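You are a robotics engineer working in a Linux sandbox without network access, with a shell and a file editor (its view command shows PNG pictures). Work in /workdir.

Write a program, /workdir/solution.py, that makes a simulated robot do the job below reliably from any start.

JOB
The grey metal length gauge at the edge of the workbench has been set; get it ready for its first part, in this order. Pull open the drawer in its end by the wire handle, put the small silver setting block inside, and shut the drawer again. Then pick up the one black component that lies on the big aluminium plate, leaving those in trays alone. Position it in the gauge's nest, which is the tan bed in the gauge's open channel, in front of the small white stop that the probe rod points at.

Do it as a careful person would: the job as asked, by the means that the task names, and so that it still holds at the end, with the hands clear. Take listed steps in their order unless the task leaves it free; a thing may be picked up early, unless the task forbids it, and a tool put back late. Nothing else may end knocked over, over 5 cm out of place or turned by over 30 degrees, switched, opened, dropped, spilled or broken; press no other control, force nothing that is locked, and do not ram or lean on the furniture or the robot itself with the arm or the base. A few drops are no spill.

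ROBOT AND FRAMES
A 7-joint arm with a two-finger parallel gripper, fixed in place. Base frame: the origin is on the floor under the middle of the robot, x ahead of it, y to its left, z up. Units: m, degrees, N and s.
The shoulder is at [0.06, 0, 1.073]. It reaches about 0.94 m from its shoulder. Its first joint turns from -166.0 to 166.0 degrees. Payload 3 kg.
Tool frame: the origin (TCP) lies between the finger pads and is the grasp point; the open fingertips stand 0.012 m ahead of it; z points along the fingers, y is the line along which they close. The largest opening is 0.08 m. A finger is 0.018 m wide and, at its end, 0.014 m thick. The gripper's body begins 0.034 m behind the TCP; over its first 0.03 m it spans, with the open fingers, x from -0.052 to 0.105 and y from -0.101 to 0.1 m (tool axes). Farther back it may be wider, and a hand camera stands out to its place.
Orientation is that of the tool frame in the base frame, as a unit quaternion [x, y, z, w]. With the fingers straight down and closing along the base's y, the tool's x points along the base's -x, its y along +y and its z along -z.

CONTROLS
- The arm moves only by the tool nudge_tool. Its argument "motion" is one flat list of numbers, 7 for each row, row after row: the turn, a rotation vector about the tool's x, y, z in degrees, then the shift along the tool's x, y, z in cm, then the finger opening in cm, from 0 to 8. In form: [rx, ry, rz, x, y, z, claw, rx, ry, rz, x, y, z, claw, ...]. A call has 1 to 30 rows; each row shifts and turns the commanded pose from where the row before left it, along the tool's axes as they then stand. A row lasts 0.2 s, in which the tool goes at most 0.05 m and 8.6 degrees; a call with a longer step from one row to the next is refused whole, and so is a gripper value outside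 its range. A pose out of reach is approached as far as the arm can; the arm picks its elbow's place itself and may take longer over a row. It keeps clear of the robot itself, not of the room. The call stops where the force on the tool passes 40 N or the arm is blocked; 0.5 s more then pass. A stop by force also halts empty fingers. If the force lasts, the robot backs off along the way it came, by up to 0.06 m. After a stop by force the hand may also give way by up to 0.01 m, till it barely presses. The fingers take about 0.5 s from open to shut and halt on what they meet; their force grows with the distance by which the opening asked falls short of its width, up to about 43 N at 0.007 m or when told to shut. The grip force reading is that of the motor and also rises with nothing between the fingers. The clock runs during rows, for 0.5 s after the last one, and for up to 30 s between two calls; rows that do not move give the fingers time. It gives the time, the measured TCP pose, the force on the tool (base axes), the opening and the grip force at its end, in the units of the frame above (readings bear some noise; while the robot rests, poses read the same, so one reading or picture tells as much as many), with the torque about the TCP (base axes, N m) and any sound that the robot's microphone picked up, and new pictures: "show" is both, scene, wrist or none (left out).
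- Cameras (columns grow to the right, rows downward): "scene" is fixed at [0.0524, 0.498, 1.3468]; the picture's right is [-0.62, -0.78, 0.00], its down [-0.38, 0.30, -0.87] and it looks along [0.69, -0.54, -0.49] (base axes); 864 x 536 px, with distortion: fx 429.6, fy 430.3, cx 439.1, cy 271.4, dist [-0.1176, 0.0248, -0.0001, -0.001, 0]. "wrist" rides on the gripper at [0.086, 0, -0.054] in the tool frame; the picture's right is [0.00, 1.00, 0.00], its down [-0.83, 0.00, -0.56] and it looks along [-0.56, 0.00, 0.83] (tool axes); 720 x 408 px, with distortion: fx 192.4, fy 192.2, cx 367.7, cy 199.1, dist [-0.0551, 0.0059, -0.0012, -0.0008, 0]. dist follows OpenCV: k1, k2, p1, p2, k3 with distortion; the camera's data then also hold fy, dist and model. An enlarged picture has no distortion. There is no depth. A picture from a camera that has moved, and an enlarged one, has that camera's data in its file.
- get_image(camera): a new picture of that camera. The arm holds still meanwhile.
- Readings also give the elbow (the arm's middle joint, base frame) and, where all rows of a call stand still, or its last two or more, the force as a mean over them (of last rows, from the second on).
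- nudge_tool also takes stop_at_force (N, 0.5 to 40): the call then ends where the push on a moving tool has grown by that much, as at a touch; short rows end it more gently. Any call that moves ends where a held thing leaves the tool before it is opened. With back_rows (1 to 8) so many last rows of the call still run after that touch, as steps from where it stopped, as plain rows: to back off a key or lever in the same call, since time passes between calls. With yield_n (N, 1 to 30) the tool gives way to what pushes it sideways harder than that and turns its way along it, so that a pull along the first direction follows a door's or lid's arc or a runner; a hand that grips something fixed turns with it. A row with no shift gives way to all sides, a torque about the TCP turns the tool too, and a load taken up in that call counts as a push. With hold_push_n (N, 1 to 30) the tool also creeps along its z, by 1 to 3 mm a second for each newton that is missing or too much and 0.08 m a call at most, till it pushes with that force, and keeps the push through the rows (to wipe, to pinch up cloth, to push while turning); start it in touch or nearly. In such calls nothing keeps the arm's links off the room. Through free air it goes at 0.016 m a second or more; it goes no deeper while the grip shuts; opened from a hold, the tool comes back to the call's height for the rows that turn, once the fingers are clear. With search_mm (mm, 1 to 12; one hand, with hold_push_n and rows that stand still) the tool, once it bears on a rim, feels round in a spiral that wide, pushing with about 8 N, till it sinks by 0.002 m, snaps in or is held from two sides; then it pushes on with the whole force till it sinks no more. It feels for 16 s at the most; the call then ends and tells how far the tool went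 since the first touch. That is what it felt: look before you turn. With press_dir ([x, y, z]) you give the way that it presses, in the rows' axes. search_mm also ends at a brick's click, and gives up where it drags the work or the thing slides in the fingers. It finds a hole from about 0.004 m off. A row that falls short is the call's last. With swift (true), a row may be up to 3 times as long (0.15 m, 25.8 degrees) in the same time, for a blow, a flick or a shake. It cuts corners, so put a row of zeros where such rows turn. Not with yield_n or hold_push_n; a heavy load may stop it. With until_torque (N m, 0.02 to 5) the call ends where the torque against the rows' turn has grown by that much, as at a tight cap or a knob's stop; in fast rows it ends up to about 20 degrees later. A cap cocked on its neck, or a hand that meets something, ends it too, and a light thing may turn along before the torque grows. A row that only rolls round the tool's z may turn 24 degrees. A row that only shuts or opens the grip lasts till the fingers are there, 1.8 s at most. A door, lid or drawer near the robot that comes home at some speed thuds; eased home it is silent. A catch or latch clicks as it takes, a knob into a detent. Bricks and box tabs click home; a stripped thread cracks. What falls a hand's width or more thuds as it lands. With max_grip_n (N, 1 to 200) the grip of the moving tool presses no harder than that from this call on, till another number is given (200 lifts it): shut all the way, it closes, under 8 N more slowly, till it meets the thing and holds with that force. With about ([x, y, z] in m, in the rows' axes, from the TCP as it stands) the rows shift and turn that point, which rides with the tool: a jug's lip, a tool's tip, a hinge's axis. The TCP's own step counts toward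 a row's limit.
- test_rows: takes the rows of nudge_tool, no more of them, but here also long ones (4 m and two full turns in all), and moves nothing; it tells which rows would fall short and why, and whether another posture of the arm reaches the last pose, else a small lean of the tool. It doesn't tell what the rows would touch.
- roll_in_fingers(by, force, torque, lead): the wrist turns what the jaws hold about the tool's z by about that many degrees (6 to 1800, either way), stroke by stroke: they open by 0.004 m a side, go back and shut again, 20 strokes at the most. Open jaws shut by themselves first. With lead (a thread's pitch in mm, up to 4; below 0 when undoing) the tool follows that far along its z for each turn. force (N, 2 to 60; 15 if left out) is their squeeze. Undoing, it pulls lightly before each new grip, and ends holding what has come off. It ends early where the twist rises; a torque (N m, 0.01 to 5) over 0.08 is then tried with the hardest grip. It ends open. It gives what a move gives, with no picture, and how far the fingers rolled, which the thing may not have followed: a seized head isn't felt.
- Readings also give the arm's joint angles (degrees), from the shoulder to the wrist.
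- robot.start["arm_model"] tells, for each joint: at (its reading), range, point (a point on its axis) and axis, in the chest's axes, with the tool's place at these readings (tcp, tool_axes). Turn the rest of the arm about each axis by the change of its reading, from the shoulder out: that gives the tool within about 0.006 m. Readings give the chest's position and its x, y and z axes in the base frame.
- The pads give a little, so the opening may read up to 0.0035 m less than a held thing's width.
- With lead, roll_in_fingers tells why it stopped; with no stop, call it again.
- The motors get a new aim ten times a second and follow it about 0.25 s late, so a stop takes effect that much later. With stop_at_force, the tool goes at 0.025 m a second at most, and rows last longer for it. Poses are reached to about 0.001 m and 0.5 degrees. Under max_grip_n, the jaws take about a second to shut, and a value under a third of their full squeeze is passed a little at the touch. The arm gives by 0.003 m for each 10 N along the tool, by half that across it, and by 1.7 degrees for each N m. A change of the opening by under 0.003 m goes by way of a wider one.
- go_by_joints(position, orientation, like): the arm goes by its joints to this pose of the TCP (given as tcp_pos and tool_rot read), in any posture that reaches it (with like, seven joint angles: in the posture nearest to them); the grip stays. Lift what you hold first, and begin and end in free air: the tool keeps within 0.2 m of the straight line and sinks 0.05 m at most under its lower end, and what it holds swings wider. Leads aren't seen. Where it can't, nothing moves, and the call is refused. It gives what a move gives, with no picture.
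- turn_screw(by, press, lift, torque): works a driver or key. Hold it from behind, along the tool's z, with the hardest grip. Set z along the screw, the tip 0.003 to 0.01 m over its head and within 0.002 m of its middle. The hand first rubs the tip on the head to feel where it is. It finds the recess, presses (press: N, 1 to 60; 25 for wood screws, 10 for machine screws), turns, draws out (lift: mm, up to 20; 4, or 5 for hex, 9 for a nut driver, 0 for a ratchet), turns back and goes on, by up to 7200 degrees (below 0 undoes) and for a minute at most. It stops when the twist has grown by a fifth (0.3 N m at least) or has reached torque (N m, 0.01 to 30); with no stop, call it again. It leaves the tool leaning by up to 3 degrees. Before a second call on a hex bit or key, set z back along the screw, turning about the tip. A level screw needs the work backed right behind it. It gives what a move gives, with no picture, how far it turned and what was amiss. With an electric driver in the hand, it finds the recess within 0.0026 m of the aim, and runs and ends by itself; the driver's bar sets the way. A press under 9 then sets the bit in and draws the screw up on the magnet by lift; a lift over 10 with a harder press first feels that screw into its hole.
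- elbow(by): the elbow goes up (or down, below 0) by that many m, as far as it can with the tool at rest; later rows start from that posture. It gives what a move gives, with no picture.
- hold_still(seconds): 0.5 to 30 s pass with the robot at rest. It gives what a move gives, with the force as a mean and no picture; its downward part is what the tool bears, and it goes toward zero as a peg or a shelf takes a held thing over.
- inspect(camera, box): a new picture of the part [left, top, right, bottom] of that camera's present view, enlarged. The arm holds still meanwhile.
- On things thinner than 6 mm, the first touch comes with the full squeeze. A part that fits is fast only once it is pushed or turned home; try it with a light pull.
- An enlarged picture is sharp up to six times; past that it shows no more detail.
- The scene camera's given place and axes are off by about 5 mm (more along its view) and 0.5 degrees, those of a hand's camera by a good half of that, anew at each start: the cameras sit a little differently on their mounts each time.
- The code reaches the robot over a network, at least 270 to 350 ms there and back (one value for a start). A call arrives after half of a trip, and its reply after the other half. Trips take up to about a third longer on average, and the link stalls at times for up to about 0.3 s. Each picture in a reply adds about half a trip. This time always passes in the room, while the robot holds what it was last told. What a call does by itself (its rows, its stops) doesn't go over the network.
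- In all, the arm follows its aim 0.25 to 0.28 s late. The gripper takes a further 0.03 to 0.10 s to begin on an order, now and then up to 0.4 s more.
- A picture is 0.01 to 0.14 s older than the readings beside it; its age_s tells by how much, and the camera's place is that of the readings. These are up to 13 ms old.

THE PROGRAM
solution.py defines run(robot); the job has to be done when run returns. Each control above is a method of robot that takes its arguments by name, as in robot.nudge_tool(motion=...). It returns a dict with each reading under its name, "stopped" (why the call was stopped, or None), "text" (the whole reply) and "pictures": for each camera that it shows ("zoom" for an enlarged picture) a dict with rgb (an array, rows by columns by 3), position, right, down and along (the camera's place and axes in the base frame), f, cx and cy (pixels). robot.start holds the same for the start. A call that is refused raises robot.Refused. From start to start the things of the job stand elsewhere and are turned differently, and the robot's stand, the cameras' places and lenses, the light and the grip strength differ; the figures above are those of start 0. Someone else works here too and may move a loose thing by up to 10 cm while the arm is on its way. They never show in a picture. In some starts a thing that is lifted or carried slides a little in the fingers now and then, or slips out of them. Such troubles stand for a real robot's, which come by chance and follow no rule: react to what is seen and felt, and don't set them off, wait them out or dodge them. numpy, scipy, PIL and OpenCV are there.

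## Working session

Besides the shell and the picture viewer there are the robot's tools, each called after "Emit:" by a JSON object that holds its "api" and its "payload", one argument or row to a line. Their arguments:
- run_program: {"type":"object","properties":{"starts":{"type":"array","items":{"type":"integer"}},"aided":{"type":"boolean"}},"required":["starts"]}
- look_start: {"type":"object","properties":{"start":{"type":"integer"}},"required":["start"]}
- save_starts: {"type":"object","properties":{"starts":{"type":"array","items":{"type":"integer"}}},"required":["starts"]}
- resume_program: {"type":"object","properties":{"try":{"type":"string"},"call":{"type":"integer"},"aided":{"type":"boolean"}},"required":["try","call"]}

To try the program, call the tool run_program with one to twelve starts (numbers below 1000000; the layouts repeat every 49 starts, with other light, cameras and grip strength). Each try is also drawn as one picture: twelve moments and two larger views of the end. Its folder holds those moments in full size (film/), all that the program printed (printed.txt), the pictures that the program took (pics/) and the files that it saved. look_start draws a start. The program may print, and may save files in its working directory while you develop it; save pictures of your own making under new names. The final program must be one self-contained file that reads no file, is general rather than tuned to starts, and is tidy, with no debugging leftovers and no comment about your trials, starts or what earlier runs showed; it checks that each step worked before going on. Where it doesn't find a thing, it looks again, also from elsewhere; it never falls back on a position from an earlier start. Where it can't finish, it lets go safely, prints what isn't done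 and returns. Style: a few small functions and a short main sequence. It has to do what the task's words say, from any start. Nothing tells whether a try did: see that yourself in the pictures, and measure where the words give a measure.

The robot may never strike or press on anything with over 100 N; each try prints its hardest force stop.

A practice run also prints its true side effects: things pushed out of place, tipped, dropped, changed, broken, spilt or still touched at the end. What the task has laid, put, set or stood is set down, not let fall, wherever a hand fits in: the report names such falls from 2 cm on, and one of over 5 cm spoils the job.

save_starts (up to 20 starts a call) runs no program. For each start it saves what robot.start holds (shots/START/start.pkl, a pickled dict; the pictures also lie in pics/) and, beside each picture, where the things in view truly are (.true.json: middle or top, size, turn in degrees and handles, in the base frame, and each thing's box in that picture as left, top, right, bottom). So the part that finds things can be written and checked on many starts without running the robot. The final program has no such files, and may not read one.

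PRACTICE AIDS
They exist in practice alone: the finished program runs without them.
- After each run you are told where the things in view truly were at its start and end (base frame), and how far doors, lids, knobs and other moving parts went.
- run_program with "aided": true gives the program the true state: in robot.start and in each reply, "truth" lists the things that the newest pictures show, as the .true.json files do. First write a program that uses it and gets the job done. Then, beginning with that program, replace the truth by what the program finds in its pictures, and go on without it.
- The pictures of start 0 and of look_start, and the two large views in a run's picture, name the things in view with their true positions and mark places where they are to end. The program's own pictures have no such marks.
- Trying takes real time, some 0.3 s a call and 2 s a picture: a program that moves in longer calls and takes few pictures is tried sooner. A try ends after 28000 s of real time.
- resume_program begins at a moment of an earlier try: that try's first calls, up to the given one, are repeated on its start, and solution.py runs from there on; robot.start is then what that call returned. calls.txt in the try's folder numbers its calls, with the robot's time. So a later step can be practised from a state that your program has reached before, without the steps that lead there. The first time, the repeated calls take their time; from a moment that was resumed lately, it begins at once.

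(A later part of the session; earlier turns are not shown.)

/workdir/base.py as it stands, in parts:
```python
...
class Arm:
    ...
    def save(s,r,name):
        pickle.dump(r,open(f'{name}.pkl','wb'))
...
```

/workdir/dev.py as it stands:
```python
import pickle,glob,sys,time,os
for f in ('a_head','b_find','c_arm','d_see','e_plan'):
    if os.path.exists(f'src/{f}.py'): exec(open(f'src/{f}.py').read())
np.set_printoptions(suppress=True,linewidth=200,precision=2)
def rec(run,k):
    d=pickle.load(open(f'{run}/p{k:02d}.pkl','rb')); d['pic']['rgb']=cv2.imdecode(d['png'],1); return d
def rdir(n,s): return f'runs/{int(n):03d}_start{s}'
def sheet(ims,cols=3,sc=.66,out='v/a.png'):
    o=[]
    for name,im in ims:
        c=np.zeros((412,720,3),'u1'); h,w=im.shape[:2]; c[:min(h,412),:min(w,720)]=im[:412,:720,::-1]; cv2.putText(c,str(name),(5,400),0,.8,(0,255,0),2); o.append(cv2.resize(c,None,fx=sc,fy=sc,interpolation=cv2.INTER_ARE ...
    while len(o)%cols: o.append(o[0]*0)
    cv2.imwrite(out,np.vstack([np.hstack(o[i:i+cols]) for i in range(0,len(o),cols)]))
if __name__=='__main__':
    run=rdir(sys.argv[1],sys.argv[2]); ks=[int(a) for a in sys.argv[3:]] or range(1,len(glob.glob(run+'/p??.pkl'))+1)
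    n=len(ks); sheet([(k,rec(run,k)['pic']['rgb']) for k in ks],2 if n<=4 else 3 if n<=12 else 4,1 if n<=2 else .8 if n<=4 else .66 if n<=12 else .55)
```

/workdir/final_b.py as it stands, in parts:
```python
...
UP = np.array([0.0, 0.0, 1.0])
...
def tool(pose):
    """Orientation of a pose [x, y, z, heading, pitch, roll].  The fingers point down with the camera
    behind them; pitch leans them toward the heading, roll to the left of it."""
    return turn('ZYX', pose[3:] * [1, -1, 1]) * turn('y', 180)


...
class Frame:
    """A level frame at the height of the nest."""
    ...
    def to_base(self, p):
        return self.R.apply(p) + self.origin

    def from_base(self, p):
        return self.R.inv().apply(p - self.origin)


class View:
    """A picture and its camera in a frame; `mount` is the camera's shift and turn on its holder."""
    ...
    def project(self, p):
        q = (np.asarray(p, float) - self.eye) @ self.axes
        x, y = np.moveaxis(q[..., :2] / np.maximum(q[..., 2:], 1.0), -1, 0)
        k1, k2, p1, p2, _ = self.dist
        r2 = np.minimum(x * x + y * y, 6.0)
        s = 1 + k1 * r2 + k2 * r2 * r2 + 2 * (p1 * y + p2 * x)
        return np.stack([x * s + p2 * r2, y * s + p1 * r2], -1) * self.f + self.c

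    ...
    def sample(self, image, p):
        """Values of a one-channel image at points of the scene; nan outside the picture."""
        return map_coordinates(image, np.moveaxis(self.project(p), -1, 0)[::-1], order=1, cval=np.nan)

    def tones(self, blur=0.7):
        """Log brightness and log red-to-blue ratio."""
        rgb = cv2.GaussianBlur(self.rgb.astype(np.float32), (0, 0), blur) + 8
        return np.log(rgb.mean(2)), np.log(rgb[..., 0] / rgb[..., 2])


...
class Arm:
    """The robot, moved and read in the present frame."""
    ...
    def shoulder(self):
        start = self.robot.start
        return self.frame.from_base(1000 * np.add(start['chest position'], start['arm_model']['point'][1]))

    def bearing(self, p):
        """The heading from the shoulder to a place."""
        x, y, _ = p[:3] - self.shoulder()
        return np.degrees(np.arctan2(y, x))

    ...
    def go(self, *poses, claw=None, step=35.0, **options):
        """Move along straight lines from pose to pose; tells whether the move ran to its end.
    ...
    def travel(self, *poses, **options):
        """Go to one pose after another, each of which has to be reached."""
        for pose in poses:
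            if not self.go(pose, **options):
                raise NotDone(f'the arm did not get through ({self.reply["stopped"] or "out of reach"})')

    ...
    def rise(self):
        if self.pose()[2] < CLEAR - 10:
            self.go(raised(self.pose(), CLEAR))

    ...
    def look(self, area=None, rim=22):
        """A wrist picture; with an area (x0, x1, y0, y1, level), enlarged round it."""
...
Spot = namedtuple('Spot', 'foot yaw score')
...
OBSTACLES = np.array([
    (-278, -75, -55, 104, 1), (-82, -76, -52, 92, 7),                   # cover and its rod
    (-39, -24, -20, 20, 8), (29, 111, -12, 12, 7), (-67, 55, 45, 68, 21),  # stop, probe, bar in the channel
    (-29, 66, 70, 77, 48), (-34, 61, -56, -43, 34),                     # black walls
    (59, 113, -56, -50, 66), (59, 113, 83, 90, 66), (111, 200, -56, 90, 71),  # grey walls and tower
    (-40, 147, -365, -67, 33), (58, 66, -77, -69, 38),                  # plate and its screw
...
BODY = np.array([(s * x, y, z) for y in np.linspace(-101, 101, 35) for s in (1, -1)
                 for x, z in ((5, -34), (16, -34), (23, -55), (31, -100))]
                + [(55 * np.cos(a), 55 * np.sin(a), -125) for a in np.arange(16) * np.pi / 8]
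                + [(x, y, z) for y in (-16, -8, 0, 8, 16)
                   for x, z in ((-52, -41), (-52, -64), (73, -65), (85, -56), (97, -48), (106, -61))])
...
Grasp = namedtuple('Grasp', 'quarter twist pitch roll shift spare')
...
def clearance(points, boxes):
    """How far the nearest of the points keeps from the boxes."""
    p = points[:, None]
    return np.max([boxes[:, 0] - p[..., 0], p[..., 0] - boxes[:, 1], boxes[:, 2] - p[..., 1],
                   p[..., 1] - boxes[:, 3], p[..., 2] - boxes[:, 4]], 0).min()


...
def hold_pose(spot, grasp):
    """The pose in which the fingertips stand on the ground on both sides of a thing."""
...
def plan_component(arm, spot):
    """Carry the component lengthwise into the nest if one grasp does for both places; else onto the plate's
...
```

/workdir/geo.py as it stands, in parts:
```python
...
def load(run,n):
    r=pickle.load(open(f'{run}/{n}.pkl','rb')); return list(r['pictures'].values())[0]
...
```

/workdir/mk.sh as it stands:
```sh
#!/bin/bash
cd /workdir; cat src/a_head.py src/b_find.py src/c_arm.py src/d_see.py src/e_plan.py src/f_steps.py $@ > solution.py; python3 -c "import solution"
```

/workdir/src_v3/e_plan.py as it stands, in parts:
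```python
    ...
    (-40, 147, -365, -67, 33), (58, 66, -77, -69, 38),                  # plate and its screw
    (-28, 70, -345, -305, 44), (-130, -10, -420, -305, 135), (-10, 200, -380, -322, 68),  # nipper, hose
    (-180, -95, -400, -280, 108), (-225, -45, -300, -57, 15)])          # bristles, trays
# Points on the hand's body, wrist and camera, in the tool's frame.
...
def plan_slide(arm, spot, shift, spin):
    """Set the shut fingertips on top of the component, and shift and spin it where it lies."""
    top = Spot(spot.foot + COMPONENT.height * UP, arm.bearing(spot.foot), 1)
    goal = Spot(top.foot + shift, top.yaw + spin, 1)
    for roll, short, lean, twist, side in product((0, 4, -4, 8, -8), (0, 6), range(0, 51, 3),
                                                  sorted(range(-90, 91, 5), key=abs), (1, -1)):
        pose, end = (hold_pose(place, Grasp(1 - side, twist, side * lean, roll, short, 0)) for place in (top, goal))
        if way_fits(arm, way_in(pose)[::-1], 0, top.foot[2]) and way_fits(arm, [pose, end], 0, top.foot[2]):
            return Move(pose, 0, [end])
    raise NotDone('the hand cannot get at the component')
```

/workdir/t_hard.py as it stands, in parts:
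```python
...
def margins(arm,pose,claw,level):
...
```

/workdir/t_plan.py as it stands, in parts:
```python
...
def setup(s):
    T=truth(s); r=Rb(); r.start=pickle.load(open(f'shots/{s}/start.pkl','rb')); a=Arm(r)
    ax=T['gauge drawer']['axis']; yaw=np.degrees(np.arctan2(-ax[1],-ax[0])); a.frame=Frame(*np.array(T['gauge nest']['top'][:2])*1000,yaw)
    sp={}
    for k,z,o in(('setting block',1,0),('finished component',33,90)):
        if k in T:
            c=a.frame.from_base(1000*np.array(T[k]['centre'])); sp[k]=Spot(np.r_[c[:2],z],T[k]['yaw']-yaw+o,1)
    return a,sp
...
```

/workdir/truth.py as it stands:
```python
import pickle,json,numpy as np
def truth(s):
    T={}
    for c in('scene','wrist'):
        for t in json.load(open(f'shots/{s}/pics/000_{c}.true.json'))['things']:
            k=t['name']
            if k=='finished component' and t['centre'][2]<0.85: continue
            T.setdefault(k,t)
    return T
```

View /workdir/v/f5036.png

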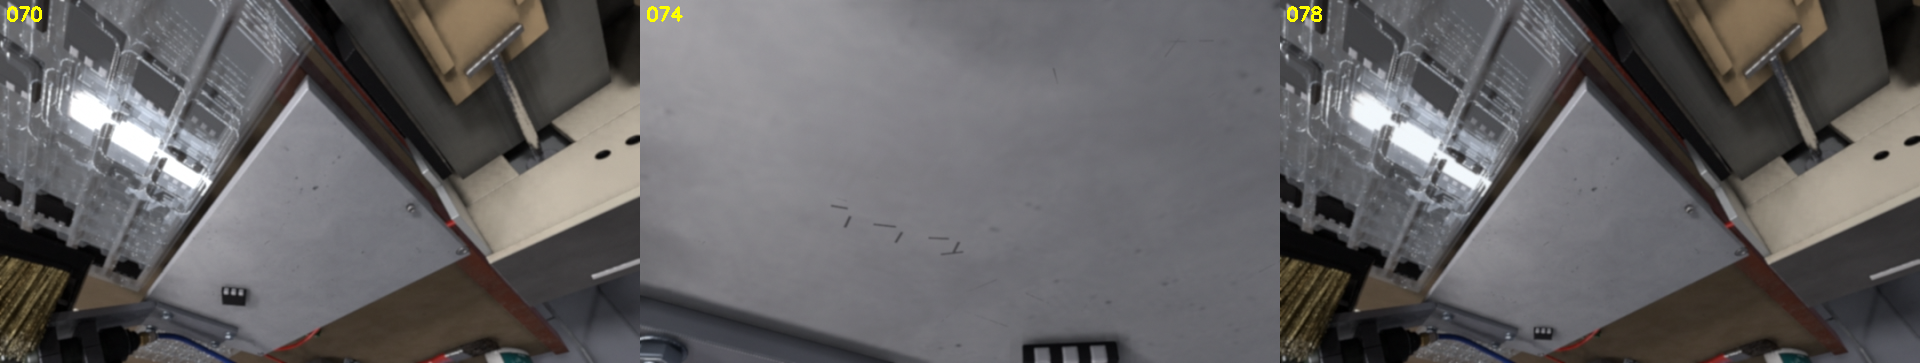

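```bash
cd /workdir && cat t_plan.py t_mc.py; ls shots | tr '\n' ' '; python3 - <<'E'
import pickle,numpy as np
s=pickle.load(open('shots/38/start.pkl','rb'))
print(s['chest position'], s['arm_model'])
E
```

```text
from dev import *
from truth import truth
class Rb: pass
def setup(s):
    T=truth(s); r=Rb(); r.start=pickle.load(open(f'shots/{s}/start.pkl','rb')); a=Arm(r)
    ax=T['gauge drawer']['axis']; yaw=np.degrees(np.arctan2(-ax[1],-ax[0])); a.frame=Frame(*np.array(T['gauge nest']['top'][:2])*1000,yaw)
    sp={}
    for k,z,o in(('setting block',1,0),('finished component',33,90)):
        if k in T:
            c=a.frame.from_base(1000*np.array(T[k]['centre'])); sp[k]=Spot(np.r_[c[:2],z],T[k]['yaw']-yaw+o,1)
    return a,sp
if __name__=='__main__':
  for s in range(49):
    a,sp=setup(s); t=time.time(); c=sp.get('finished component')
    if c is None: print(s,'no truth'); continue
    g=next(grasps(a,COMPONENT,c),None); b=next(grasps(a,BLOCK,sp['setting block']),None) if 'setting block' in sp else 0
    print(s,c.foot[:2].round(),round(np.hypot(*(c.foot-a.shoulder())[:2])),g and tuple(g),g and round(a.bearing(c.foot)-a.unwound(hold_pose(c,g))[3]),b and tuple(b),f'{time.time()-t:.1f}')
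from t_plan import *
def sim(a,c):
    out=[]
    for k in range(6):
        try: m=plan_component(a,c)
        except NotDone: return out+['NONE']
        e=m.way[-1]
        if m.claw==0: out.append('slide'); c=c._replace(foot=np.r_[(c.foot+(e-m.pose)[:3]*.9)[:2],33]); continue
        if e[1]>-60: return out+['nest']
        q=round((m.pose[3]-c.yaw)/90); out.append('stage'); c=Spot(CORNER+np.r_[rng.uniform(-4,4,2),0],e[3]-90*q+rng.uniform(-3,3),1)
    return out+['LOOP']
rng=np.random.default_rng(int(sys.argv[1])); from collections import Counter; C=Counter()
seen=set()
for s in range(49):
    a,sp=setup(s); key=tuple((a.shoulder()[:2]/10).round())
    c=sp['finished component']; r=sim(a,c); C['true '+' '.join(r)]+=1
    if r[-1]!='nest' or len(r)>3: print('true',s,r,flush=True)
    for i in range(int(sys.argv[2])):
        while 1:
            p=c.foot+np.r_[rng.uniform(-100,100,2),0]
            if -18<p[0]<135 and -290<p[1]<-88 and np.linalg.norm(p-c.foot)<100: break
        c2=Spot(p,rng.uniform(0,180),1); r=sim(a,c2); C[' '.join(r)]+=1
        if r[-1]!='nest' or len(r)>3: print(s,p[:2].round(),round(c2.yaw),round(np.hypot(*(p-a.shoulder())[:2])),r,flush=True)
print(C)
0 1 10 11 12 13 14 15 16 17 18 19 2 20 21 22 23 24 25 26 27 28 29 3 30 31 32 33 34 35 36 37 38 39 4 40 41 42 43 44 45 46 47 48 5 6 7 8 9 [0.0, -0.0, 1.0731] {'at': [52.83, -3.92, 0.7, 124.12, 0.05, 59.81, 53.5], 'range': [[-164.0, 164.0], [-99.0, 99.0], [-164.0, 164.0], [6.0, 174.0], [-164.0, 164.0], [-33.0, 179.0], [-209.0, 119.0]], 'point': [[0.06, 0.0, 0.0], [0.06, 0.0, 0.0], [0.0469, -0.0172, 0.3153], [0.0959, 0.049, 0.3209], [0.3179, 0.3492, 0.1991], [0.3179, 0.3492, 0.1991], [0.3702, 0.4199, 0.092]], 'axis': [[0.0, 0.0, 1.0], [-0.7969, 0.6041, 0.0], [-0.0413, -0.0545, 0.9977], [-0.8042, 0.5944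, -0.0008], [0.514, 0.6948, -0.503], [-0.8039, 0.5947, -0.0001], [0.0, -0.0001, -1.0]], 'slides': [False, False, False, False, False, False, False], 'tcp': [0.3702, 0.4199, -0.008], 'tool_axes': [[-1.0, -0.0001, 0.0], [-0.0001, 1.0, -0.0001], [0.0, -0.0001, -1.0]]}
```

Emit:
{"api": "save_starts", "payload": {
  "starts": [5036]
}}

```text
shots/5036: start.pkl, pics/000_scene.true.json, pics/000_wrist.true.json
```

```bash
cd /workdir && cat > t_far.py <<'E'
from t_hard import *
a,sp=setup(5036); c=sp['finished component']; print(c, a.shoulder(), a.frame.yaw)
c=Spot(np.array([97.,-294,33]),-56-90+90,1); az=a.bearing(c.foot); print('radius',np.hypot(*(c.foot-a.shoulder())[:2]),'az',az)
out=[]
for h,p,r,sh in product(range(-180,180,5),[*range(-69,-20,3),*range(21,70,3)],(-8,-4,0,4,8),(0,6)):
    if np.cos(np.radians(h-az))*p<15: continue
    pose=hold_pose(Spot(c.foot+6*UP,h,1),Grasp(0,0,p,r,sh,0))
    m=margins(a,pose,0,39); out.append((min(m[0],m[1]),h,p,r,sh,*m))
out=np.array(out); out=out[np.argsort(-out[:,0])]
np.set_printoptions(suppress=True,precision=1,linewidth=200)
ok=(out[:,-1]<110)&(out[:,-1]>-200)
for sel in (out[:,2]<0, ok&(out[:,2]>0), ok&(out[:,2]<0)): print(out[sel][:6])
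for s in range(49):
    a,sp=setup(s); c=sp['finished component']; print(s,c.foot[:2].round(),round(np.hypot(*(c.foot-a.shoulder())[:2])),round(np.hypot(*a.frame.to_base(c.foot)[:2])),round(np.hypot(*a.frame.origin[:2])),round(np.hypot(*a.shoulder()[:2])),end=' | ')
E
python3 t_far.py
```

```text
Spot(foot=array([  26., -245.,   33.]), yaw=np.float64(-59.0), score=1) [-699.9  195.1  240.9] 90.0
radius 935.0232189630373 az -31.539658615404488
[[  -1.5  130.   -57.     0.     6.     0.1   -1.5 -138. ]
 [  -1.7  135.   -57.     8.     6.    -0.7   -1.7 -135. ]
 [  -1.7  130.   -54.     0.     6.    -1.7   -1.5 -141. ]
 [  -1.9  125.   -54.    -4.     6.    -1.4   -1.9 -138. ]
 [  -2.4  125.   -57.    -4.     6.     0.3   -2.4 -135. ]
 [  -2.6  130.   -60.     8.     6.    -1.7   -2.6 -123. ]]
[[-12.2 -45.   45.    8.    6.   -5.2 -12.2  12. ]
 [-17.6 -45.   48.    8.    6.   -2.2 -17.6  12. ]
 [-17.6  -5.   48.   -8.    6.   -4.9 -17.6 -36. ]
 [-17.6 -55.   48.    8.    6.   -3.8 -17.6  30. ]
 [-17.6 -35.   48.   -8.    6.   -4.2 -17.6  18. ]
 [-17.6 -30.   48.   -8.    6.   -2.9 -17.6   9. ]]
[[  -1.5  130.   -57.     0.     6.     0.1   -1.5 -138. ]
 [  -1.7  135.   -57.     8.     6.    -0.7   -1.7 -135. ]
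 [  -1.7  130.   -54.     0.     6.    -1.7   -1.5 -141. ]
 [  -1.9  125.   -54.    -4.     6.    -1.4   -1.9 -138. ]
 [  -2.4  125.   -57.    -4.     6.     0.3   -2.4 -135. ]
 [  -2.6  130.   -60.     8.     6.    -1.7   -2.6 -123. ]]
0 [  64. -116.] 840 895 792 736 | 1 [  24. -211.] 889 946 839 787 | 2 [   6. -170.] 853 911 839 787 | 3 [  62. -215.] 900 944 766 716 | 4 [ -16. -203.] 825 839 778 750 | 5 [  93. -107.] 908 963 839 787 | 6 [  35. -209.] 839 869 745 727 | 7 [  -8. -227.] 863 911 747 708 | 8 [ -10. -143.] 799 818 778 750 | 9 [   3. -112.] 796 817 778 750 | 10 [  88. -132.] 894 950 826 768 | 11 [ -8. -94.] 732 754 729 715 | 12 [ 99. -88.] 917 936 810 788 | 13 [  71. -249.] 841 852 682 656 | 14 [   8. -250.] 855 884 778 764 | 15 [ 94. -98.] 886 914 785 760 | 16 [  27. -260.] 809 837 717 707 | 17 [   6. -240.] 861 873 676 675 | 18 [  88. -276.] 811 870 652 597 | 19 [ -13. -134.] 807 833 792 775 | 20 [  96. -203.] 886 939 778 720 | 21 [  -9. -122.] 873 924 875 821 | 22 [  90. -249.] 902 955 778 720 | 23 [  75. -211.] 833 857 717 706 | 24 [  71. -185.] 805 820 682 657 | 25 [ 111. -139.] 863 923 747 687 | 26 [  52. -255.] 763 823 629 572 | 27 [  49. -126.] 856 911 826 768 | 28 [  85. -200.] 839 862 717 706 | 29 [  -7. -194.] 885 895 810 789 | 30 [ 136. -117.] 841 896 729 678 | 31 [   1. -205.] 841 856 777 749 | 32 [ 129. -234.] 866 894 682 666 | 33 [  80. -229.] 857 904 718 664 | 34 [  42. -196.] 810 868 745 691 | 35 [  -5. -179.] 722 751 682 666 | 36 [  -4. -175.] 848 905 839 787 | 37 [ 118. -158.] 872 895 729 715 | 38 [  26. -245.] 849 882 745 727 | 39 [ 103. -183.] 887 915 745 727 | 40 [  99. -281.] 846 881 652 631 | 41 [ -14. -177.] 891 949 876 820 | 42 [  36. -114.] 864 891 810 789 | 43 [  35. -146.] 834 874 753 718 | 44 [  95. -172.] 631 656 465 436 | 45 [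  46. -181.] 831 885 778 720 | 46 [  -6. -102.] 808 826 792 768 | 47 [  42. -107.] 861 916 839 787 | 48 [ 118. -132.] 876 931 777 726 | 
```

```bash
cd /workdir && nproc && cat dev.py | head -20 && cat > t_mc2.py <<'E'
from t_plan import *
from multiprocessing import Pool
def sim(a,c,rng):
    out=[]
    for k in range(6):
        try: m=plan_component(a,c)
        except NotDone: return out+['NONE']
        e=m.way[-1]
        if m.claw==0: out.append('slide'); c=c._replace(foot=np.r_[(c.foot+(e-m.pose)[:3]*.9)[:2],33]); continue
        return out+['nest' if e[1]>-60 else 'stage']
    return out+['LOOP']
def job(s):
    rng=np.random.default_rng(s); a,sp=setup(s); c=sp['finished component']; res=[]; n=0
    while n<40:
        d=rng.uniform(50,100); t=rng.uniform(0,2*np.pi); p=c.foot+[d*np.cos(t),d*np.sin(t),0]
        if not(-22<p[0]<132 and -298<p[1]<-84): continue
        n+=1; r=np.hypot(*(p-a.shoulder())[:2]); c2=Spot(p,rng.uniform(0,180),1)
        res.append((s,p[0],p[1],c2.yaw,r,' '.join(sim(a,c2,rng)) if r>895 or p[1]<-275 else 'easy'))
    return res
if __name__=='__main__':
    R=sum(Pool(int(sys.argv[1])).map(job,range(49),1),[]); pickle.dump(R,open(sys.argv[2],'wb'))
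    print(len(R),'NONE share',np.mean(['NONE' in r[5] or 'LOOP' in r[5] for r in R]))
    for lo in [0,*range(895,1010,10)]:
        b=[r for r in R if lo<=r[4]<(lo+10 if lo else 895)]
        if b: print(lo,len(b),sum('NONE' in r[5] for r in b))
    print([(r[0],round(r[1]),round(r[2]),round(r[4])) for r in R if 'NONE' in r[5] and r[4]<925])
E
time OMP_NUM_THREADS=1 timeout 560 python3 t_mc2.py $(nproc) mc_a.pkl
```

```text
2
import pickle,glob,sys,time,os
for f in ('a_head','b_find','c_arm','d_see','e_plan'):
    if os.path.exists(f'src/{f}.py'): exec(open(f'src/{f}.py').read())
np.set_printoptions(suppress=True,linewidth=200,precision=2)
def rec(run,k):
    d=pickle.load(open(f'{run}/p{k:02d}.pkl','rb')); d['pic']['rgb']=cv2.imdecode(d['png'],1); return d
def rdir(n,s): return f'runs/{int(n):03d}_start{s}'
def sheet(ims,cols=3,sc=.66,out='v/a.png'):
    o=[]
    for name,im in ims:
        c=np.zeros((412,720,3),'u1'); h,w=im.shape[:2]; c[:min(h,412),:min(w,720)]=im[:412,:720,::-1]; cv2.putText(c,str(name),(5,400),0,.8,(0,255,0),2); o.append(cv2.resize(c,None,fx=sc,fy=sc,interpolation=cv2.INTER_AREA))
    while len(o)%cols: o.append(o[0]*0)
    cv2.imwrite(out,np.vstack([np.hstack(o[i:i+cols]) for i in range(0,len(o),cols)]))
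if __name__=='__main__':
    run=rdir(sys.argv[1],sys.argv[2]); ks=[int(a) for a in sys.argv[3:]] or range(1,len(glob.glob(run+'/p??.pkl'))+1)
    n=len(ks); sheet([(k,rec(run,k)['pic']['rgb']) for k in ks],2 if n<=4 else 3 if n<=12 else 4,1 if n<=2 else .8 if n<=4 else .66 if n<=12 else .55)
real	9m20.015s
user	0m0.415s
sys	0m0.108s
```

```bash
cd /workdir && pkill -f t_mc2; cat > t_mc3.py <<'E'
from t_plan import *
R=[]
for s in range(49):
    rng=np.random.default_rng(s); a,sp=setup(s); c=sp['finished component']; n=0; sh=a.shoulder()
    while n<400:
        d=rng.uniform(50,100); t=rng.uniform(0,2*np.pi); p=c.foot+[d*np.cos(t),d*np.sin(t),0]
        if not(-22<p[0]<132 and -298<p[1]<-84): continue
        n+=1; R.append((s,p[0],p[1],np.hypot(*(p-sh)[:2])))
R=np.array(R); np.save('mc3.npy',R)
for lo in range(900,1001,5): print(lo,round((R[:,3]>lo).mean(),3),end=' | ')
E
python3 t_mc3.py; echo; python3 - <<'E'
# moves seen so far
import glob,re
for f in sorted(glob.glob('/workdir/runs/0[23]*_start*/log.txt')):
    L=[l for l in open(f) if 'locate component' in l or 'locate setting' in l]
    prev=None
    for i,l in enumerate(L):
        t=l.split(']',1)[1]; w=re.findall(r"-?\d+\.?\d*",t)
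        if not w and i and i+1<len(L):
            a=re.findall(r"-?\d+\.?\d*",L[i-1].split(']',1)[1]); b=re.findall(r"-?\d+\.?\d*",L[i+1].split(']',1)[1])
            if a and b: print(f.split('/')[-2],l.split()[1],a[:2],b[:2],round(((float(a[0])-float(b[0]))**2+(float(a[1])-float(b[1]))**2)**.5))
E
```

```text
900 0.237 | 905 0.213 | 910 0.189 | 915 0.166 | 920 0.142 | 925 0.122 | 930 0.104 | 935 0.085 | 940 0.068 | 945 0.054 | 950 0.041 | 955 0.028 | 960 0.021 | 965 0.015 | 970 0.01 | 975 0.006 | 980 0.003 | 985 0.001 | 990 0.0 | 995 0.0 | 1000 0.0 | 
020_start7 setting ['-261.', '0.'] ['-164.5', '-21.'] 99
022_start15 setting ['-230.5', '-10.5'] ['-175.', '55.'] 86
024_start23 component ['-8.5', '32.8'] ['-8.2', '32.8'] 0
024_start23 component ['-8.2', '32.8'] ['-9.', '36.2'] 3
024_start23 component ['-9.', '36.2'] ['-8.5', '32.8'] 3
024_start23 component ['-8.5', '32.8'] ['-9.2', '36.'] 3
024_start23 component ['-9.2', '36.'] ['-8.2', '33.'] 3
024_start23 component ['-8.2', '33.'] ['-8.8', '36.2'] 3
024_start23 component ['-8.8', '36.2'] ['-8.8', '32.8'] 3
024_start23 component ['-8.8', '32.8'] ['-8.8', '32.8'] 0
024_start23 component ['-8.8', '32.8'] ['-8.8', '32.8'] 0
024_start23 component ['-8.8', '32.8'] ['-8.8', '36.'] 3
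025_start18 setting ['-136.', '-22.'] ['-212.2', '-28.8'] 77
027_start1058 setting ['-113.2', '26.8'] ['-135.5', '78.2'] 56
027_start1060 setting ['-137.8', '58.8'] ['-141.5', '-31.'] 90
027_start1061 setting ['-237.', '26.5'] ['-151.8', '-12.2'] 94
027_start1064 component ['-6.', '-179.2'] ['53.5', '-107.8'] 93
027_start1066 component ['117.5', '-157.8'] ['55.2', '-111.'] 78
028_start1036 component ['-8.8', '-226.8'] ['46.2', '-258.'] 63
028_start1041 component ['99.8', '-87.2'] ['25.8', '-128.2'] 85
032_start1051 setting ['-239.5', '-23.'] ['-142.', '-25.5'] 98
033_start2033 component ['70.8', '-184.5'] ['-7.', '-72.'] 137
033_start2041 component ['-201.', '35.'] ['128.', '-235.'] 426
```

```bash
cd /workdir && cat > t_hose.py <<'E'
from t_plan import *
X,Y,Z=np.meshgrid(np.arange(-20,260,4.),np.arange(-460,-280,3.),np.arange(-60,110,3.),indexing='ij'); P=np.stack([X,Y,Z],-1).reshape(-1,3)
S=np.zeros(len(P)); N=np.zeros(len(P)); ims=[]
for s in range(49):
    a,sp=setup(s)
    for cam,pic in a.robot.start['pictures'].items():
        v=View(pic,a.frame); light,warm=v.tones(); blue=cv2.dilate(((np.median(warm)-warm)>.45).astype('f4'),np.ones((3,3)))
        front=(P-v.eye)@v.axes[:,2]>100
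        b=v.sample(blue,P); ok=np.isfinite(b)&front; S[ok]+=b[ok]; N[ok]+=1
        uv=v.project([80,-340,40])
        if cam=='scene' and 110<uv[0]<750 and 70<uv[1]<460 and np.linalg.norm(v.eye-[80,-340,40])<800:
            u,w=uv.astype(int); ims.append((np.linalg.norm(v.eye-[80,-340,40]),s,cv2.resize(pic['rgb'][w-68:w+68,u-110:u+110],None,fx=3,fy=3,interpolation=cv2.INTER_CUBIC)))
Q=(S/np.maximum(N,10)).reshape(X.shape)
for i in range(0,X.shape[0],3):
    j,k=np.unravel_index(Q[i].argmax(),Q[i].shape); print((int(X[i,j,k]),int(Y[i,j,k]),int(Z[i,j,k]),round(Q[i,j,k],2)),end=' ')
ims.sort(key=lambda t:t[0]); sheet([(s,im) for d,s,im in ims[:12:3]],2,.8,'v/hose.png')
E
python3 t_hose.py
```

```text
(-20, -316, 69, np.float64(0.22)) (-8, -325, 63, np.float64(0.37)) (4, -334, 57, np.float64(0.48)) (16, -334, 57, np.float64(0.52)) (28, -337, 57, np.float64(0.54)) (40, -337, 60, np.float64(0.54)) (52, -346, 54, np.float64(0.55)) (64, -337, 66, np.float64(0.59)) (76, -346, 63, np.float64(0.62)) (88, -349, 63, np.float64(0.62)) (100, -349, 66, np.float64(0.61)) (112, -358, 63, np.float64(0.55)) (124, -358, 63, np.float64(0.49)) (136, -364, 60, np.float64(0.47)) (148, -373, 54, np.float64(0.44)) (160, -379, 54, np.float64(0.44)) (172, -388, 51, np.float64(0.42)) (184, -400, 42, np.float64(0.37)) (196, -412, 39, np.float64(0.37)) (208, -421, 33, np.float64(0.34)) (220, -427, 30, np.float64(0.26)) (232, -436, 24, np.float64(0.25)) (244, -439, 21, np.float64(0.24)) (256, -445, 15, np.float64(0.23)) 
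```

View /workdir/v/hose.png

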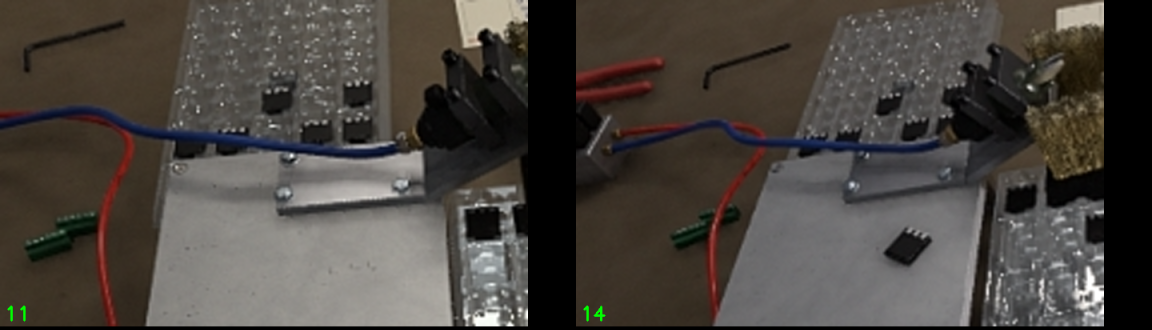

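```bash
cd /workdir && mkdir -p src_v4 && cp src/*.py src_v4/ && python3 - <<'E'
p='src/e_plan.py'; s=open(p).read()
s=s.replace("""    (-28, 70, -345, -305, 44), (-130, -10, -420, -305, 135), (-10, 200, -380, -322, 68),  # nipper, hose
""","""    (-28, 70, -345, -305, 44), (-130, -10, -420, -305, 135),            # nipper and its bracket
    (-10, 45, -380, -324, 68), (45, 85, -380, -333, 69), (85, 200, -420, -342, 69),  # hose
""")
old=s[s.index("    for roll, short, lean, twist, side in product"):s.index("        pose, end = (hold_pose(place")]
new="""    rolls, twists = (0, 4, -4, 8, -8), sorted(range(-90, 91, 5), key=abs)
    landings = chain(product(rolls, (0, 6)), product(rolls, (9, 11)))  # its near edge is the last resort
    for (roll, short), lean, twist, side in product(landings, range(2, 54, 3), twists, (1, -1)):
"""
s=s.replace(old,new); open(p,'w').write(s)
E
cat > t_far2.py <<'E'
from t_plan import *
a,sp=setup(5036); sh=a.shoulder()
for xy in [(97,-294),(100,-294),(103,-294),(125,-230),(125,-236),(125,-242),(125,-248)]:
    c=Spot(np.r_[xy,33.],-56,1); t=time.time(); inward=np.array([10,-160,33])-c.foot
    try: m=plan_slide(a,c,45*inward/np.linalg.norm(inward),0); r=(m.pose.round(1), (m.pose[:2]-c.foot[:2]).round(1))
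    except NotDone: r=None
    print(xy,round(np.hypot(*(c.foot-sh)[:2])),r,round(time.time()-t),flush=True)
E
timeout 500 python3 t_far2.py
```

```text
(97, -294) 935 None 7
(100, -294) 938 None 7
(103, -294) 940 None 7
(125, -230) 928 (array([ 118. , -223.7,   53.6,  137.7,  -50. ,    0. ]), array([-7. ,  6.3])) 1
(125, -236) 931 (array([ 117.4, -229.2,   55.2,  142.4,  -53. ,    4. ]), array([-7.6,  6.8])) 1
(125, -242) 934 (array([ 113.9, -231.7,   53.4,  137.1,  -53. ,    0. ]), array([-11.1,  10.3])) 4
(125, -248) 936 (array([ 113.2, -238.4,   56.9,  146.8,  -53. ,    8. ]), array([-11.8,   9.6])) 6
```

```bash
cd /workdir && cat > t_far.py <<'E'
from t_hard import *
a,sp=setup(5036)
c=Spot(np.array([97.,-294,33]),-56,1); az=a.bearing(c.foot)
out=[]
for h,p,r,sh in product(range(110,170,5),(-50,-53),(-8,-4,0,4,8),(6,9,11)):
    pose=hold_pose(Spot(c.foot+6*UP,h,1),Grasp(0,0,p,r,sh,0))
    m=margins(a,pose,0,39); B=pose[:3]+tool(pose).apply(BODY); cl=[clearance(B,o[None]) for o in OBSTACLES]; k=np.argmin(cl); j=np.argmin([clearance(b[None],OBSTACLES[k][None]) for b in B])
    out.append((min(m[0],m[1]),h,p,r,sh,*m,k,*BODY[j],*B[j]))
out=np.array(out); out=out[np.argsort(-out[:,0])]
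np.set_printoptions(suppress=True,precision=1,linewidth=200)
print(out[:14]); print(OBSTACLES[np.unique(out[:14,8]).astype(int)])
E
python3 t_far.py
```

```text
[[  -2.1  125.   -53.    -4.     6.    -2.1   -1.8 -138.    13.   -16.   101.   -34.   -11.8 -319.8   58.5]
 [  -2.2  130.   -50.     0.     9.    -2.2   -1.7 -144.    13.   -16.   101.   -34.   -11.7 -321.6   63.2]
 [  -2.4  135.   -53.     8.     9.    -1.    -2.4 -141.    13.   -16.   101.   -34.   -12.4 -317.2   72.8]
 [  -2.4  130.   -53.     0.     6.    -2.4   -1.9 -141.    13.   -23.   101.   -55.   -24.  -306.9   68.1]
 [  -2.5  130.   -53.     0.     9.     0.4   -2.5 -141.    13.   -16.   101.   -34.   -12.5 -320.7   61.1]
 [  -2.6  135.   -50.     8.    11.    -2.1   -2.6 -144.    13.   -16.   101.   -34.   -12.6 -317.    75.5]
 [  -2.7  135.   -53.     4.    11.     2.8   -2.7 -144.    13.   -16.   101.   -34.   -12.7 -322.4   67. ]
 [  -2.8  120.   -53.    -8.     6.    -1.6   -2.8 -135.    13.   -16.   101.   -34.   -12.8 -316.4   55.9]
 [  -2.8  130.   -53.     8.    11.    -2.8   -1.1 -132.    13.   -16.   101.   -34.   -15.3 -306.1   72.8]
 [  -2.8  135.   -50.     4.    11.     0.1   -2.8 -147.    13.   -23.   101.   -55.   -25.2 -307.8   77.5]
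 [  -2.8  125.   -50.    -8.    11.     2.4   -2.8 -147.    13.   -16.   101.   -34.   -12.8 -322.4   57.4]
 [  -2.9  125.   -50.    -4.     9.    -1.8   -2.9 -141.    13.   -16.   101.   -34.   -12.9 -318.1   60.4]
 [  -2.9  135.   -53.     4.     9.     0.9   -2.9 -144.    13.   -23.   101.   -55.   -25.  -307.9   74. ]
 [  -2.9  120.   -50.    -4.    11.    -2.9   -2.4 -135.    13.    23.   101.   -55.   -12.4 -315.3  103.7]]
[[-130  -10 -420 -305  135]]
```

```bash
cd /workdir && cat > t_nip.py <<'E'
from t_plan import *
import json
seen={}
for s in range(49):
    a,sp=setup(s)
    for f in glob.glob(f'shots/{s}/pics/*.true.json'):
        T=json.load(open(f)); T=T if isinstance(T,list) else T['things']
        for x in T:
            p=x.get('centre') or x.get('top')
            if p is None: continue
            c=a.frame.from_base(1000*np.array(p))
            if -140<c[0]<100 and -430<c[1]<-290 and c[2]>30: seen[x['name']]=(c.round(),x.get('size'),round(x.get('yaw',0)-a.frame.yaw))
for k,v in seen.items(): print(k,v)
# close wrist pictures that show the nipper, with the box drawn
cands=[]
for run in glob.glob('runs/03[235]_start*')+glob.glob('runs/02[78]_start*'):
    for f in glob.glob(run+'/p??.pkl'):
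        d=pickle.load(open(f,'rb')); d['pic']['rgb']=None
        v=View(d['pic'],Frame(*d['frame']),d['mount']); p=np.array([-25,-320,70.])
        if (p-v.eye)@v.axes[:,2]<20: continue
        uv=v.project(p)
        if 90<uv[0]<630 and 60<uv[1]<350: cands.append((np.linalg.norm(p-v.eye)/v.f[0],f,v.eye.round()))
cands.sort(key=lambda t:t[0]); print(len(cands)); print(cands[:8])
E
python3 t_nip.py
```

```text
second far bristle tips (array([-119., -293.,   96.]), None, -90)
far nipper jaw (array([-118., -328.,  119.]), None, -90)
49
[(np.float64(2.6259533809122932), 'runs/032_start1055/p01.pkl', array([-238.,   85.,  284.])), (np.float64(2.6276774170410286), 'runs/033_start2045/p01.pkl', array([-240.,   84.,  284.])), (np.float64(2.629215107899011), 'runs/033_start2021/p01.pkl', array([-240.,   84.,  284.])), (np.float64(2.629563396724273), 'runs/032_start1051/p01.pkl', array([-240.,   85.,  283.])), (np.float64(2.6308881869659655), 'runs/027_start1065/p01.pkl', array([-239.,   87.,  281.])), (np.float64(2.6312115104218865), 'runs/035_start2025/p01.pkl', array([-241.,   85.,  284.])), (np.float64(2.632125650138481), 'runs/033_start2025/p01.pkl', array([-241.,   85.,  284.])), (np.float64(2.63236882519034), 'runs/028_start1036/p01.pkl', array([-241.,   85.,  285.]))]
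```

```bash
cd /workdir && cat src/x_re.py; cat > src/x_nip.py <<'E'

def _run(robot):
    arm = Arm(robot); arm.frame = Frame(255.2, 700, 90)
    arm.reply = robot.elbow(by=.2)
    arm.travel(np.array([-150, -60, 260, -45, 0, 0.]))
    for pose in ([-20, -230, 200, -60, 30, 0], [-70, -235, 200, 0, 0, 0], [-30, -215, 175, -90, 25, 0], [10, -240, 175, -130, 10, 0], [10, -200, 110, -70, 40, 0]):
        arm.go(np.array(pose, float))
        arm.look((-40, 0, -350, -300, 60))
    arm.rise()
E
./mk.sh src/dbg.py src/x_nip.py
```

```text
def run(robot):
    np.set_printoptions(suppress=True, precision=1)
    arm = Arm(robot); arm.frame = Frame(354.174, 699.793, 90.0156); arm.claw = 0
    arm.go(np.array([-340, 25, 60, 0, 0, 0.]), claw=40)
    r = robot.get_image(camera='wrist'); t = r['truth']; t = t if isinstance(t, list) else t['things']
    b = [x for x in t if x['name'] == 'setting block'][0]; print(b)
    c = arm.frame.from_base(1000 * np.array(b['centre'])); print(c)
    arm.go(np.array([c[0], c[1], -20, 0, 0, 0.]), claw=30)
    print(arm.touch(np.array([c[0], c[1], -35, 0, 0, 0.])), arm.pose())
    arm.fingers(0, force=25); print(arm.width())
    arm.go(moved(arm.pose(), 30 * UP)); arm.go(moved(arm.pose(), [20, 0, -10])); print(arm.width())
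    let_go(arm)
    r = robot.get_image(camera='wrist')
```

Emit:
{"api": "run_program", "payload": {
  "starts": [38],
  "aided": true
}}

```text
start 38: the program ran to its end; ended at 21 s after 13 calls; force stops 0; side effects: none; picture: runs/040_start38/film.png
truly, at the start (base frame, m): gauge drawer middle [0.231, 0.504, 0.79], slid to 0.0 (shut 0.0, open 0.15); setting block middle [0.246, 0.48, 0.837], turned 132.0 degrees; gauge drawer tray top [0.231, 0.49, 0.778], turned 90.0 degrees; finished component middle [0.5, 0.726, 0.868], turned -59.0 degrees; gauge nest top [0.255, 0.7, 0.832], turned 90.0 degrees; finished component middle [0.388, 0.502, 0.824], turned 89.0 degrees; finished component middle [0.474, 0.503, 0.841], turned 89.0 degrees; finished component middle [0.431, 0.502, 0.824], turned 91.0 degrees; first far bristle tips middle [0.554, 0.55, 0.928], slid to -0.0 (shut 0.0, open 0.028); finished component middle [0.389, 0.535, 0.824], turned 91.0 degrees; finished component middle [0.346, 0.535, 0.824], turned 90.0 degrees; finished component middle [0.432, 0.535, 0.824], turned 88.0 degrees; second far bristle tips middle [0.548, 0.581, 0.928], slid to -0.0 (shut 0.0, open 0.028); second left bristle tips middle [0.583, 0.535, 0.928], slid to -0.0 (shut 0.0, open 0.028); finished component middle [0.517, 0.503, 0.841], turned 90.0 degrees; first far bristle tuft middle [0.554, 0.55, 0.895], turned to -0.0 degrees (shut 0.0, open 50.0)
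truly, at the end (base frame, m): gauge drawer middle [0.231, 0.504, 0.79], slid to 0.0 (shut 0.0, open 0.15); setting block middle [0.246, 0.48, 0.837], turned 132.0 degrees; finished component middle [0.5, 0.726, 0.868], turned -59.0 degrees; gauge nest top [0.255, 0.7, 0.832], turned 90.0 degrees; second far bristle tips middle [0.548, 0.581, 0.928], slid to -0.0 (shut 0.0, open 0.028); far nipper jaw middle [0.583, 0.582, 0.951], turned to 7.0 degrees (shut 0.0, open 7.0); second far bristle tuft middle [0.548, 0.581, 0.895], turned to -0.0 degrees (shut 0.0, open 50.0); finished component middle [0.432, 0.634, 0.824], turned 91.0 degrees; near nipper jaw middle [0.593, 0.582, 0.951], turned to 7.0 degrees (shut 0.0, open 7.0); first far bristle tips middle [0.554, 0.55, 0.928], slid to -0.0 (shut 0.0, open 0.028); finished component middle [0.56, 0.635, 0.841], turned 89.0 degrees; finished component middle [0.474, 0.634, 0.807], turned 91.0 degrees; blister tray middle [0.452, 0.568, 0.839], turned 90.0 degrees; first far bristle tuft middle [0.554, 0.55, 0.895], turned to -0.0 degrees (shut 0.0, open 50.0); finished component middle [0.56, 0.602, 0.841], turned 92.0 degrees; finished component middle [0.517, 0.569, 0.841], turned 90.0 degrees
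truly, parts that move: gauge drawer slides from 0 (shut) to 150 (open) mm: 0 at the start, 0 to 0 on the way, 0 at the end; first far bristle tips slides from 0 (shut) to 28 (open) mm: -0 at the start, -0 to -0 on the way, -0 at the end; second far bristle tips slides from 0 (shut) to 28 (open) mm: -0 at the start, -0 to -0 on the way, -0 at the end; second left bristle tips slides from 0 (shut) to 28 (open) mm: -0 at the start, -0 to -0 on the way, -0 at the end; first far bristle tuft turns from 0 (shut) to 50 (open) degrees: -0 at the start, -0 to -0 on the way, -0 at the end; far nipper jaw turns from 0 (shut) to 7 (open) degrees: 7 at the start, 7 to 7 on the way, 7 at the end; near nipper jaw turns from 0 (shut) to 7 (open) degrees: 7 at the start, 7 to 7 on the way, 7 at the end; second far bristle tuft turns from 0 (shut) to 50 (open) degrees: -0 at the start, -0 to -0 on the way, -0 at the end
```

```bash
cd /workdir && cp final_b.py solution.py && cat > v_nip.py <<'E'
from dev import *
ims=[]
for k in range(1,6):
    d=rec('runs/040_start38',k); v=View(d['pic'],Frame(*d['frame']),d['mount']); im=d['pic']['rgb'].copy()
    for (x0,x1,y0,y1,z1),z0,col in (((-130,-10,-420,-305,135),33,(0,255,0)),):
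        c=np.array(list(product((x0,x1),(y0,y1),(z0,z1))),float)
        for i in range(8):
            for b in (1,2,4):
                if not i&b:
                    P=np.linspace(c[i],c[i|b],30); P=P[(P-v.eye)@v.axes[:,2]>10]
                    if len(P)>1: cv2.polylines(im,[v.project(P).astype('i4')],False,col,1)
    ims.append((f'{k} {v.eye.round()}',im))
sheet(ims,3,.9,'v/nip.png')
E
python3 v_nip.py
```

```text
(no output)
```

View /workdir/v/nip.png

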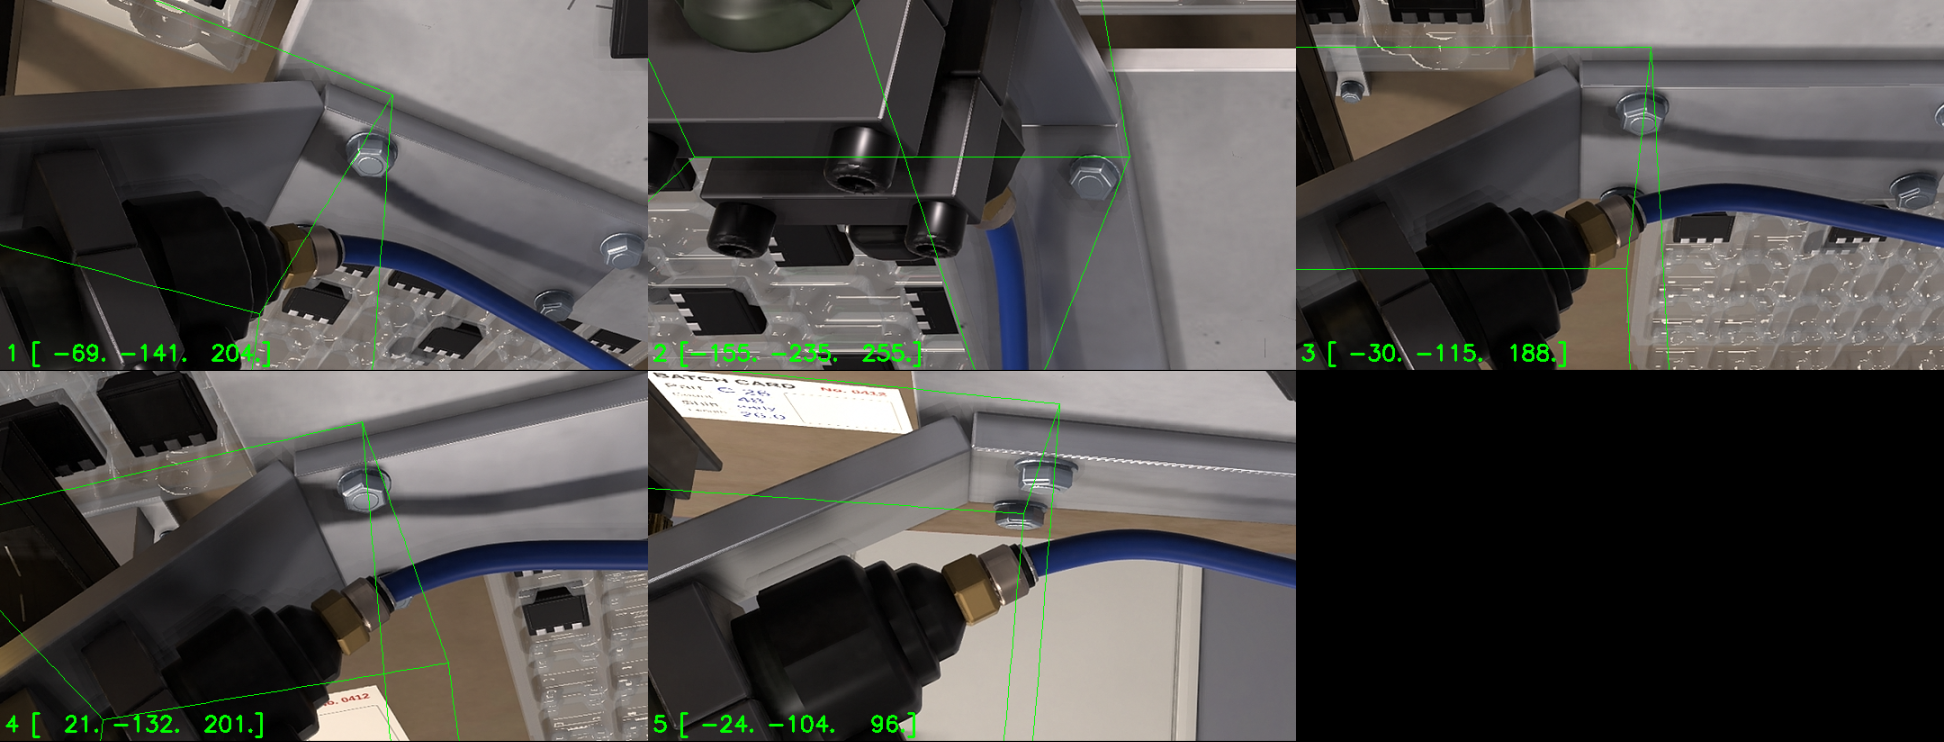

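```bash
cd /workdir && cat > t_tri.py <<'E'
from dev import *
V={}
for k in range(1,6):
    d=rec('runs/040_start38',k); V[k]=View(d['pic'],Frame(*d['frame']),d['mount'])
org={1:(0,0),2:(648,0),3:(1296,0),4:(0,371),5:(648,371)}
def tri(o):
    f=lambda p:np.concatenate([V[k].project(p)-(np.array(uv)-org[k])/.9 for k,uv in o.items()])
    r=least_squares(f,[-20,-330,70.]); return r.x.round(1),np.abs(r.fun).max().round(1)
print('fitting end',tri({1:(340,250),3:(1638,211),4:(388,592),5:(1030,566)}))
print('brass',tri({1:(292,254),3:(1598,233),4:(340,620),5:(970,589)}))
print('cyl',tri({1:(190,262),3:(1492,282),4:(232,682),5:(812,655)}))
print('bolt',tri({1:(371,160),3:(1641,120),4:(361,497),5:(1047,483),2:(1094,180)}))
print('hose',tri({1:(400,258),3:(1700,196),4:(470,559),5:(1125,545)}))
ims=[]
for k in (1,3,4,5):
    v=V[k]; im=v.rgb.copy()
    for (x0,x1,y0,y1,z1),z0,col in (((-130,-28,-420,-305,135),33,(0,255,0)),((-30,-8,-350,-324,80),55,(255,255,0))):
        c=np.array(list(product((x0,x1),(y0,y1),(z0,z1))),float)
        for i in range(8):
            for b in (1,2,4):
                if not i&b:
                    P=np.linspace(c[i],c[i|b],30); P=P[(P-v.eye)@v.axes[:,2]>10]
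                    if len(P)>1: cv2.polylines(im,[v.project(P).astype('i4')],False,col,1)
    ims.append((f'{k}',im))
sheet(ims,2,.7,'v/nip.png')
E
python3 t_tri.py
```

```text
fitting end (array([ -11.9, -332.1,   62.2]), np.float64(3.2))
brass (array([ -23.3, -331.9,   67.9]), np.float64(4.1))
cyl (array([ -48.6, -325. ,   83.4]), np.float64(14.3))
bolt (array([ -12.1, -311.2,   48.8]), np.float64(7.6))
hose (array([   6.9, -337.1,   54.8]), np.float64(14.9))
```

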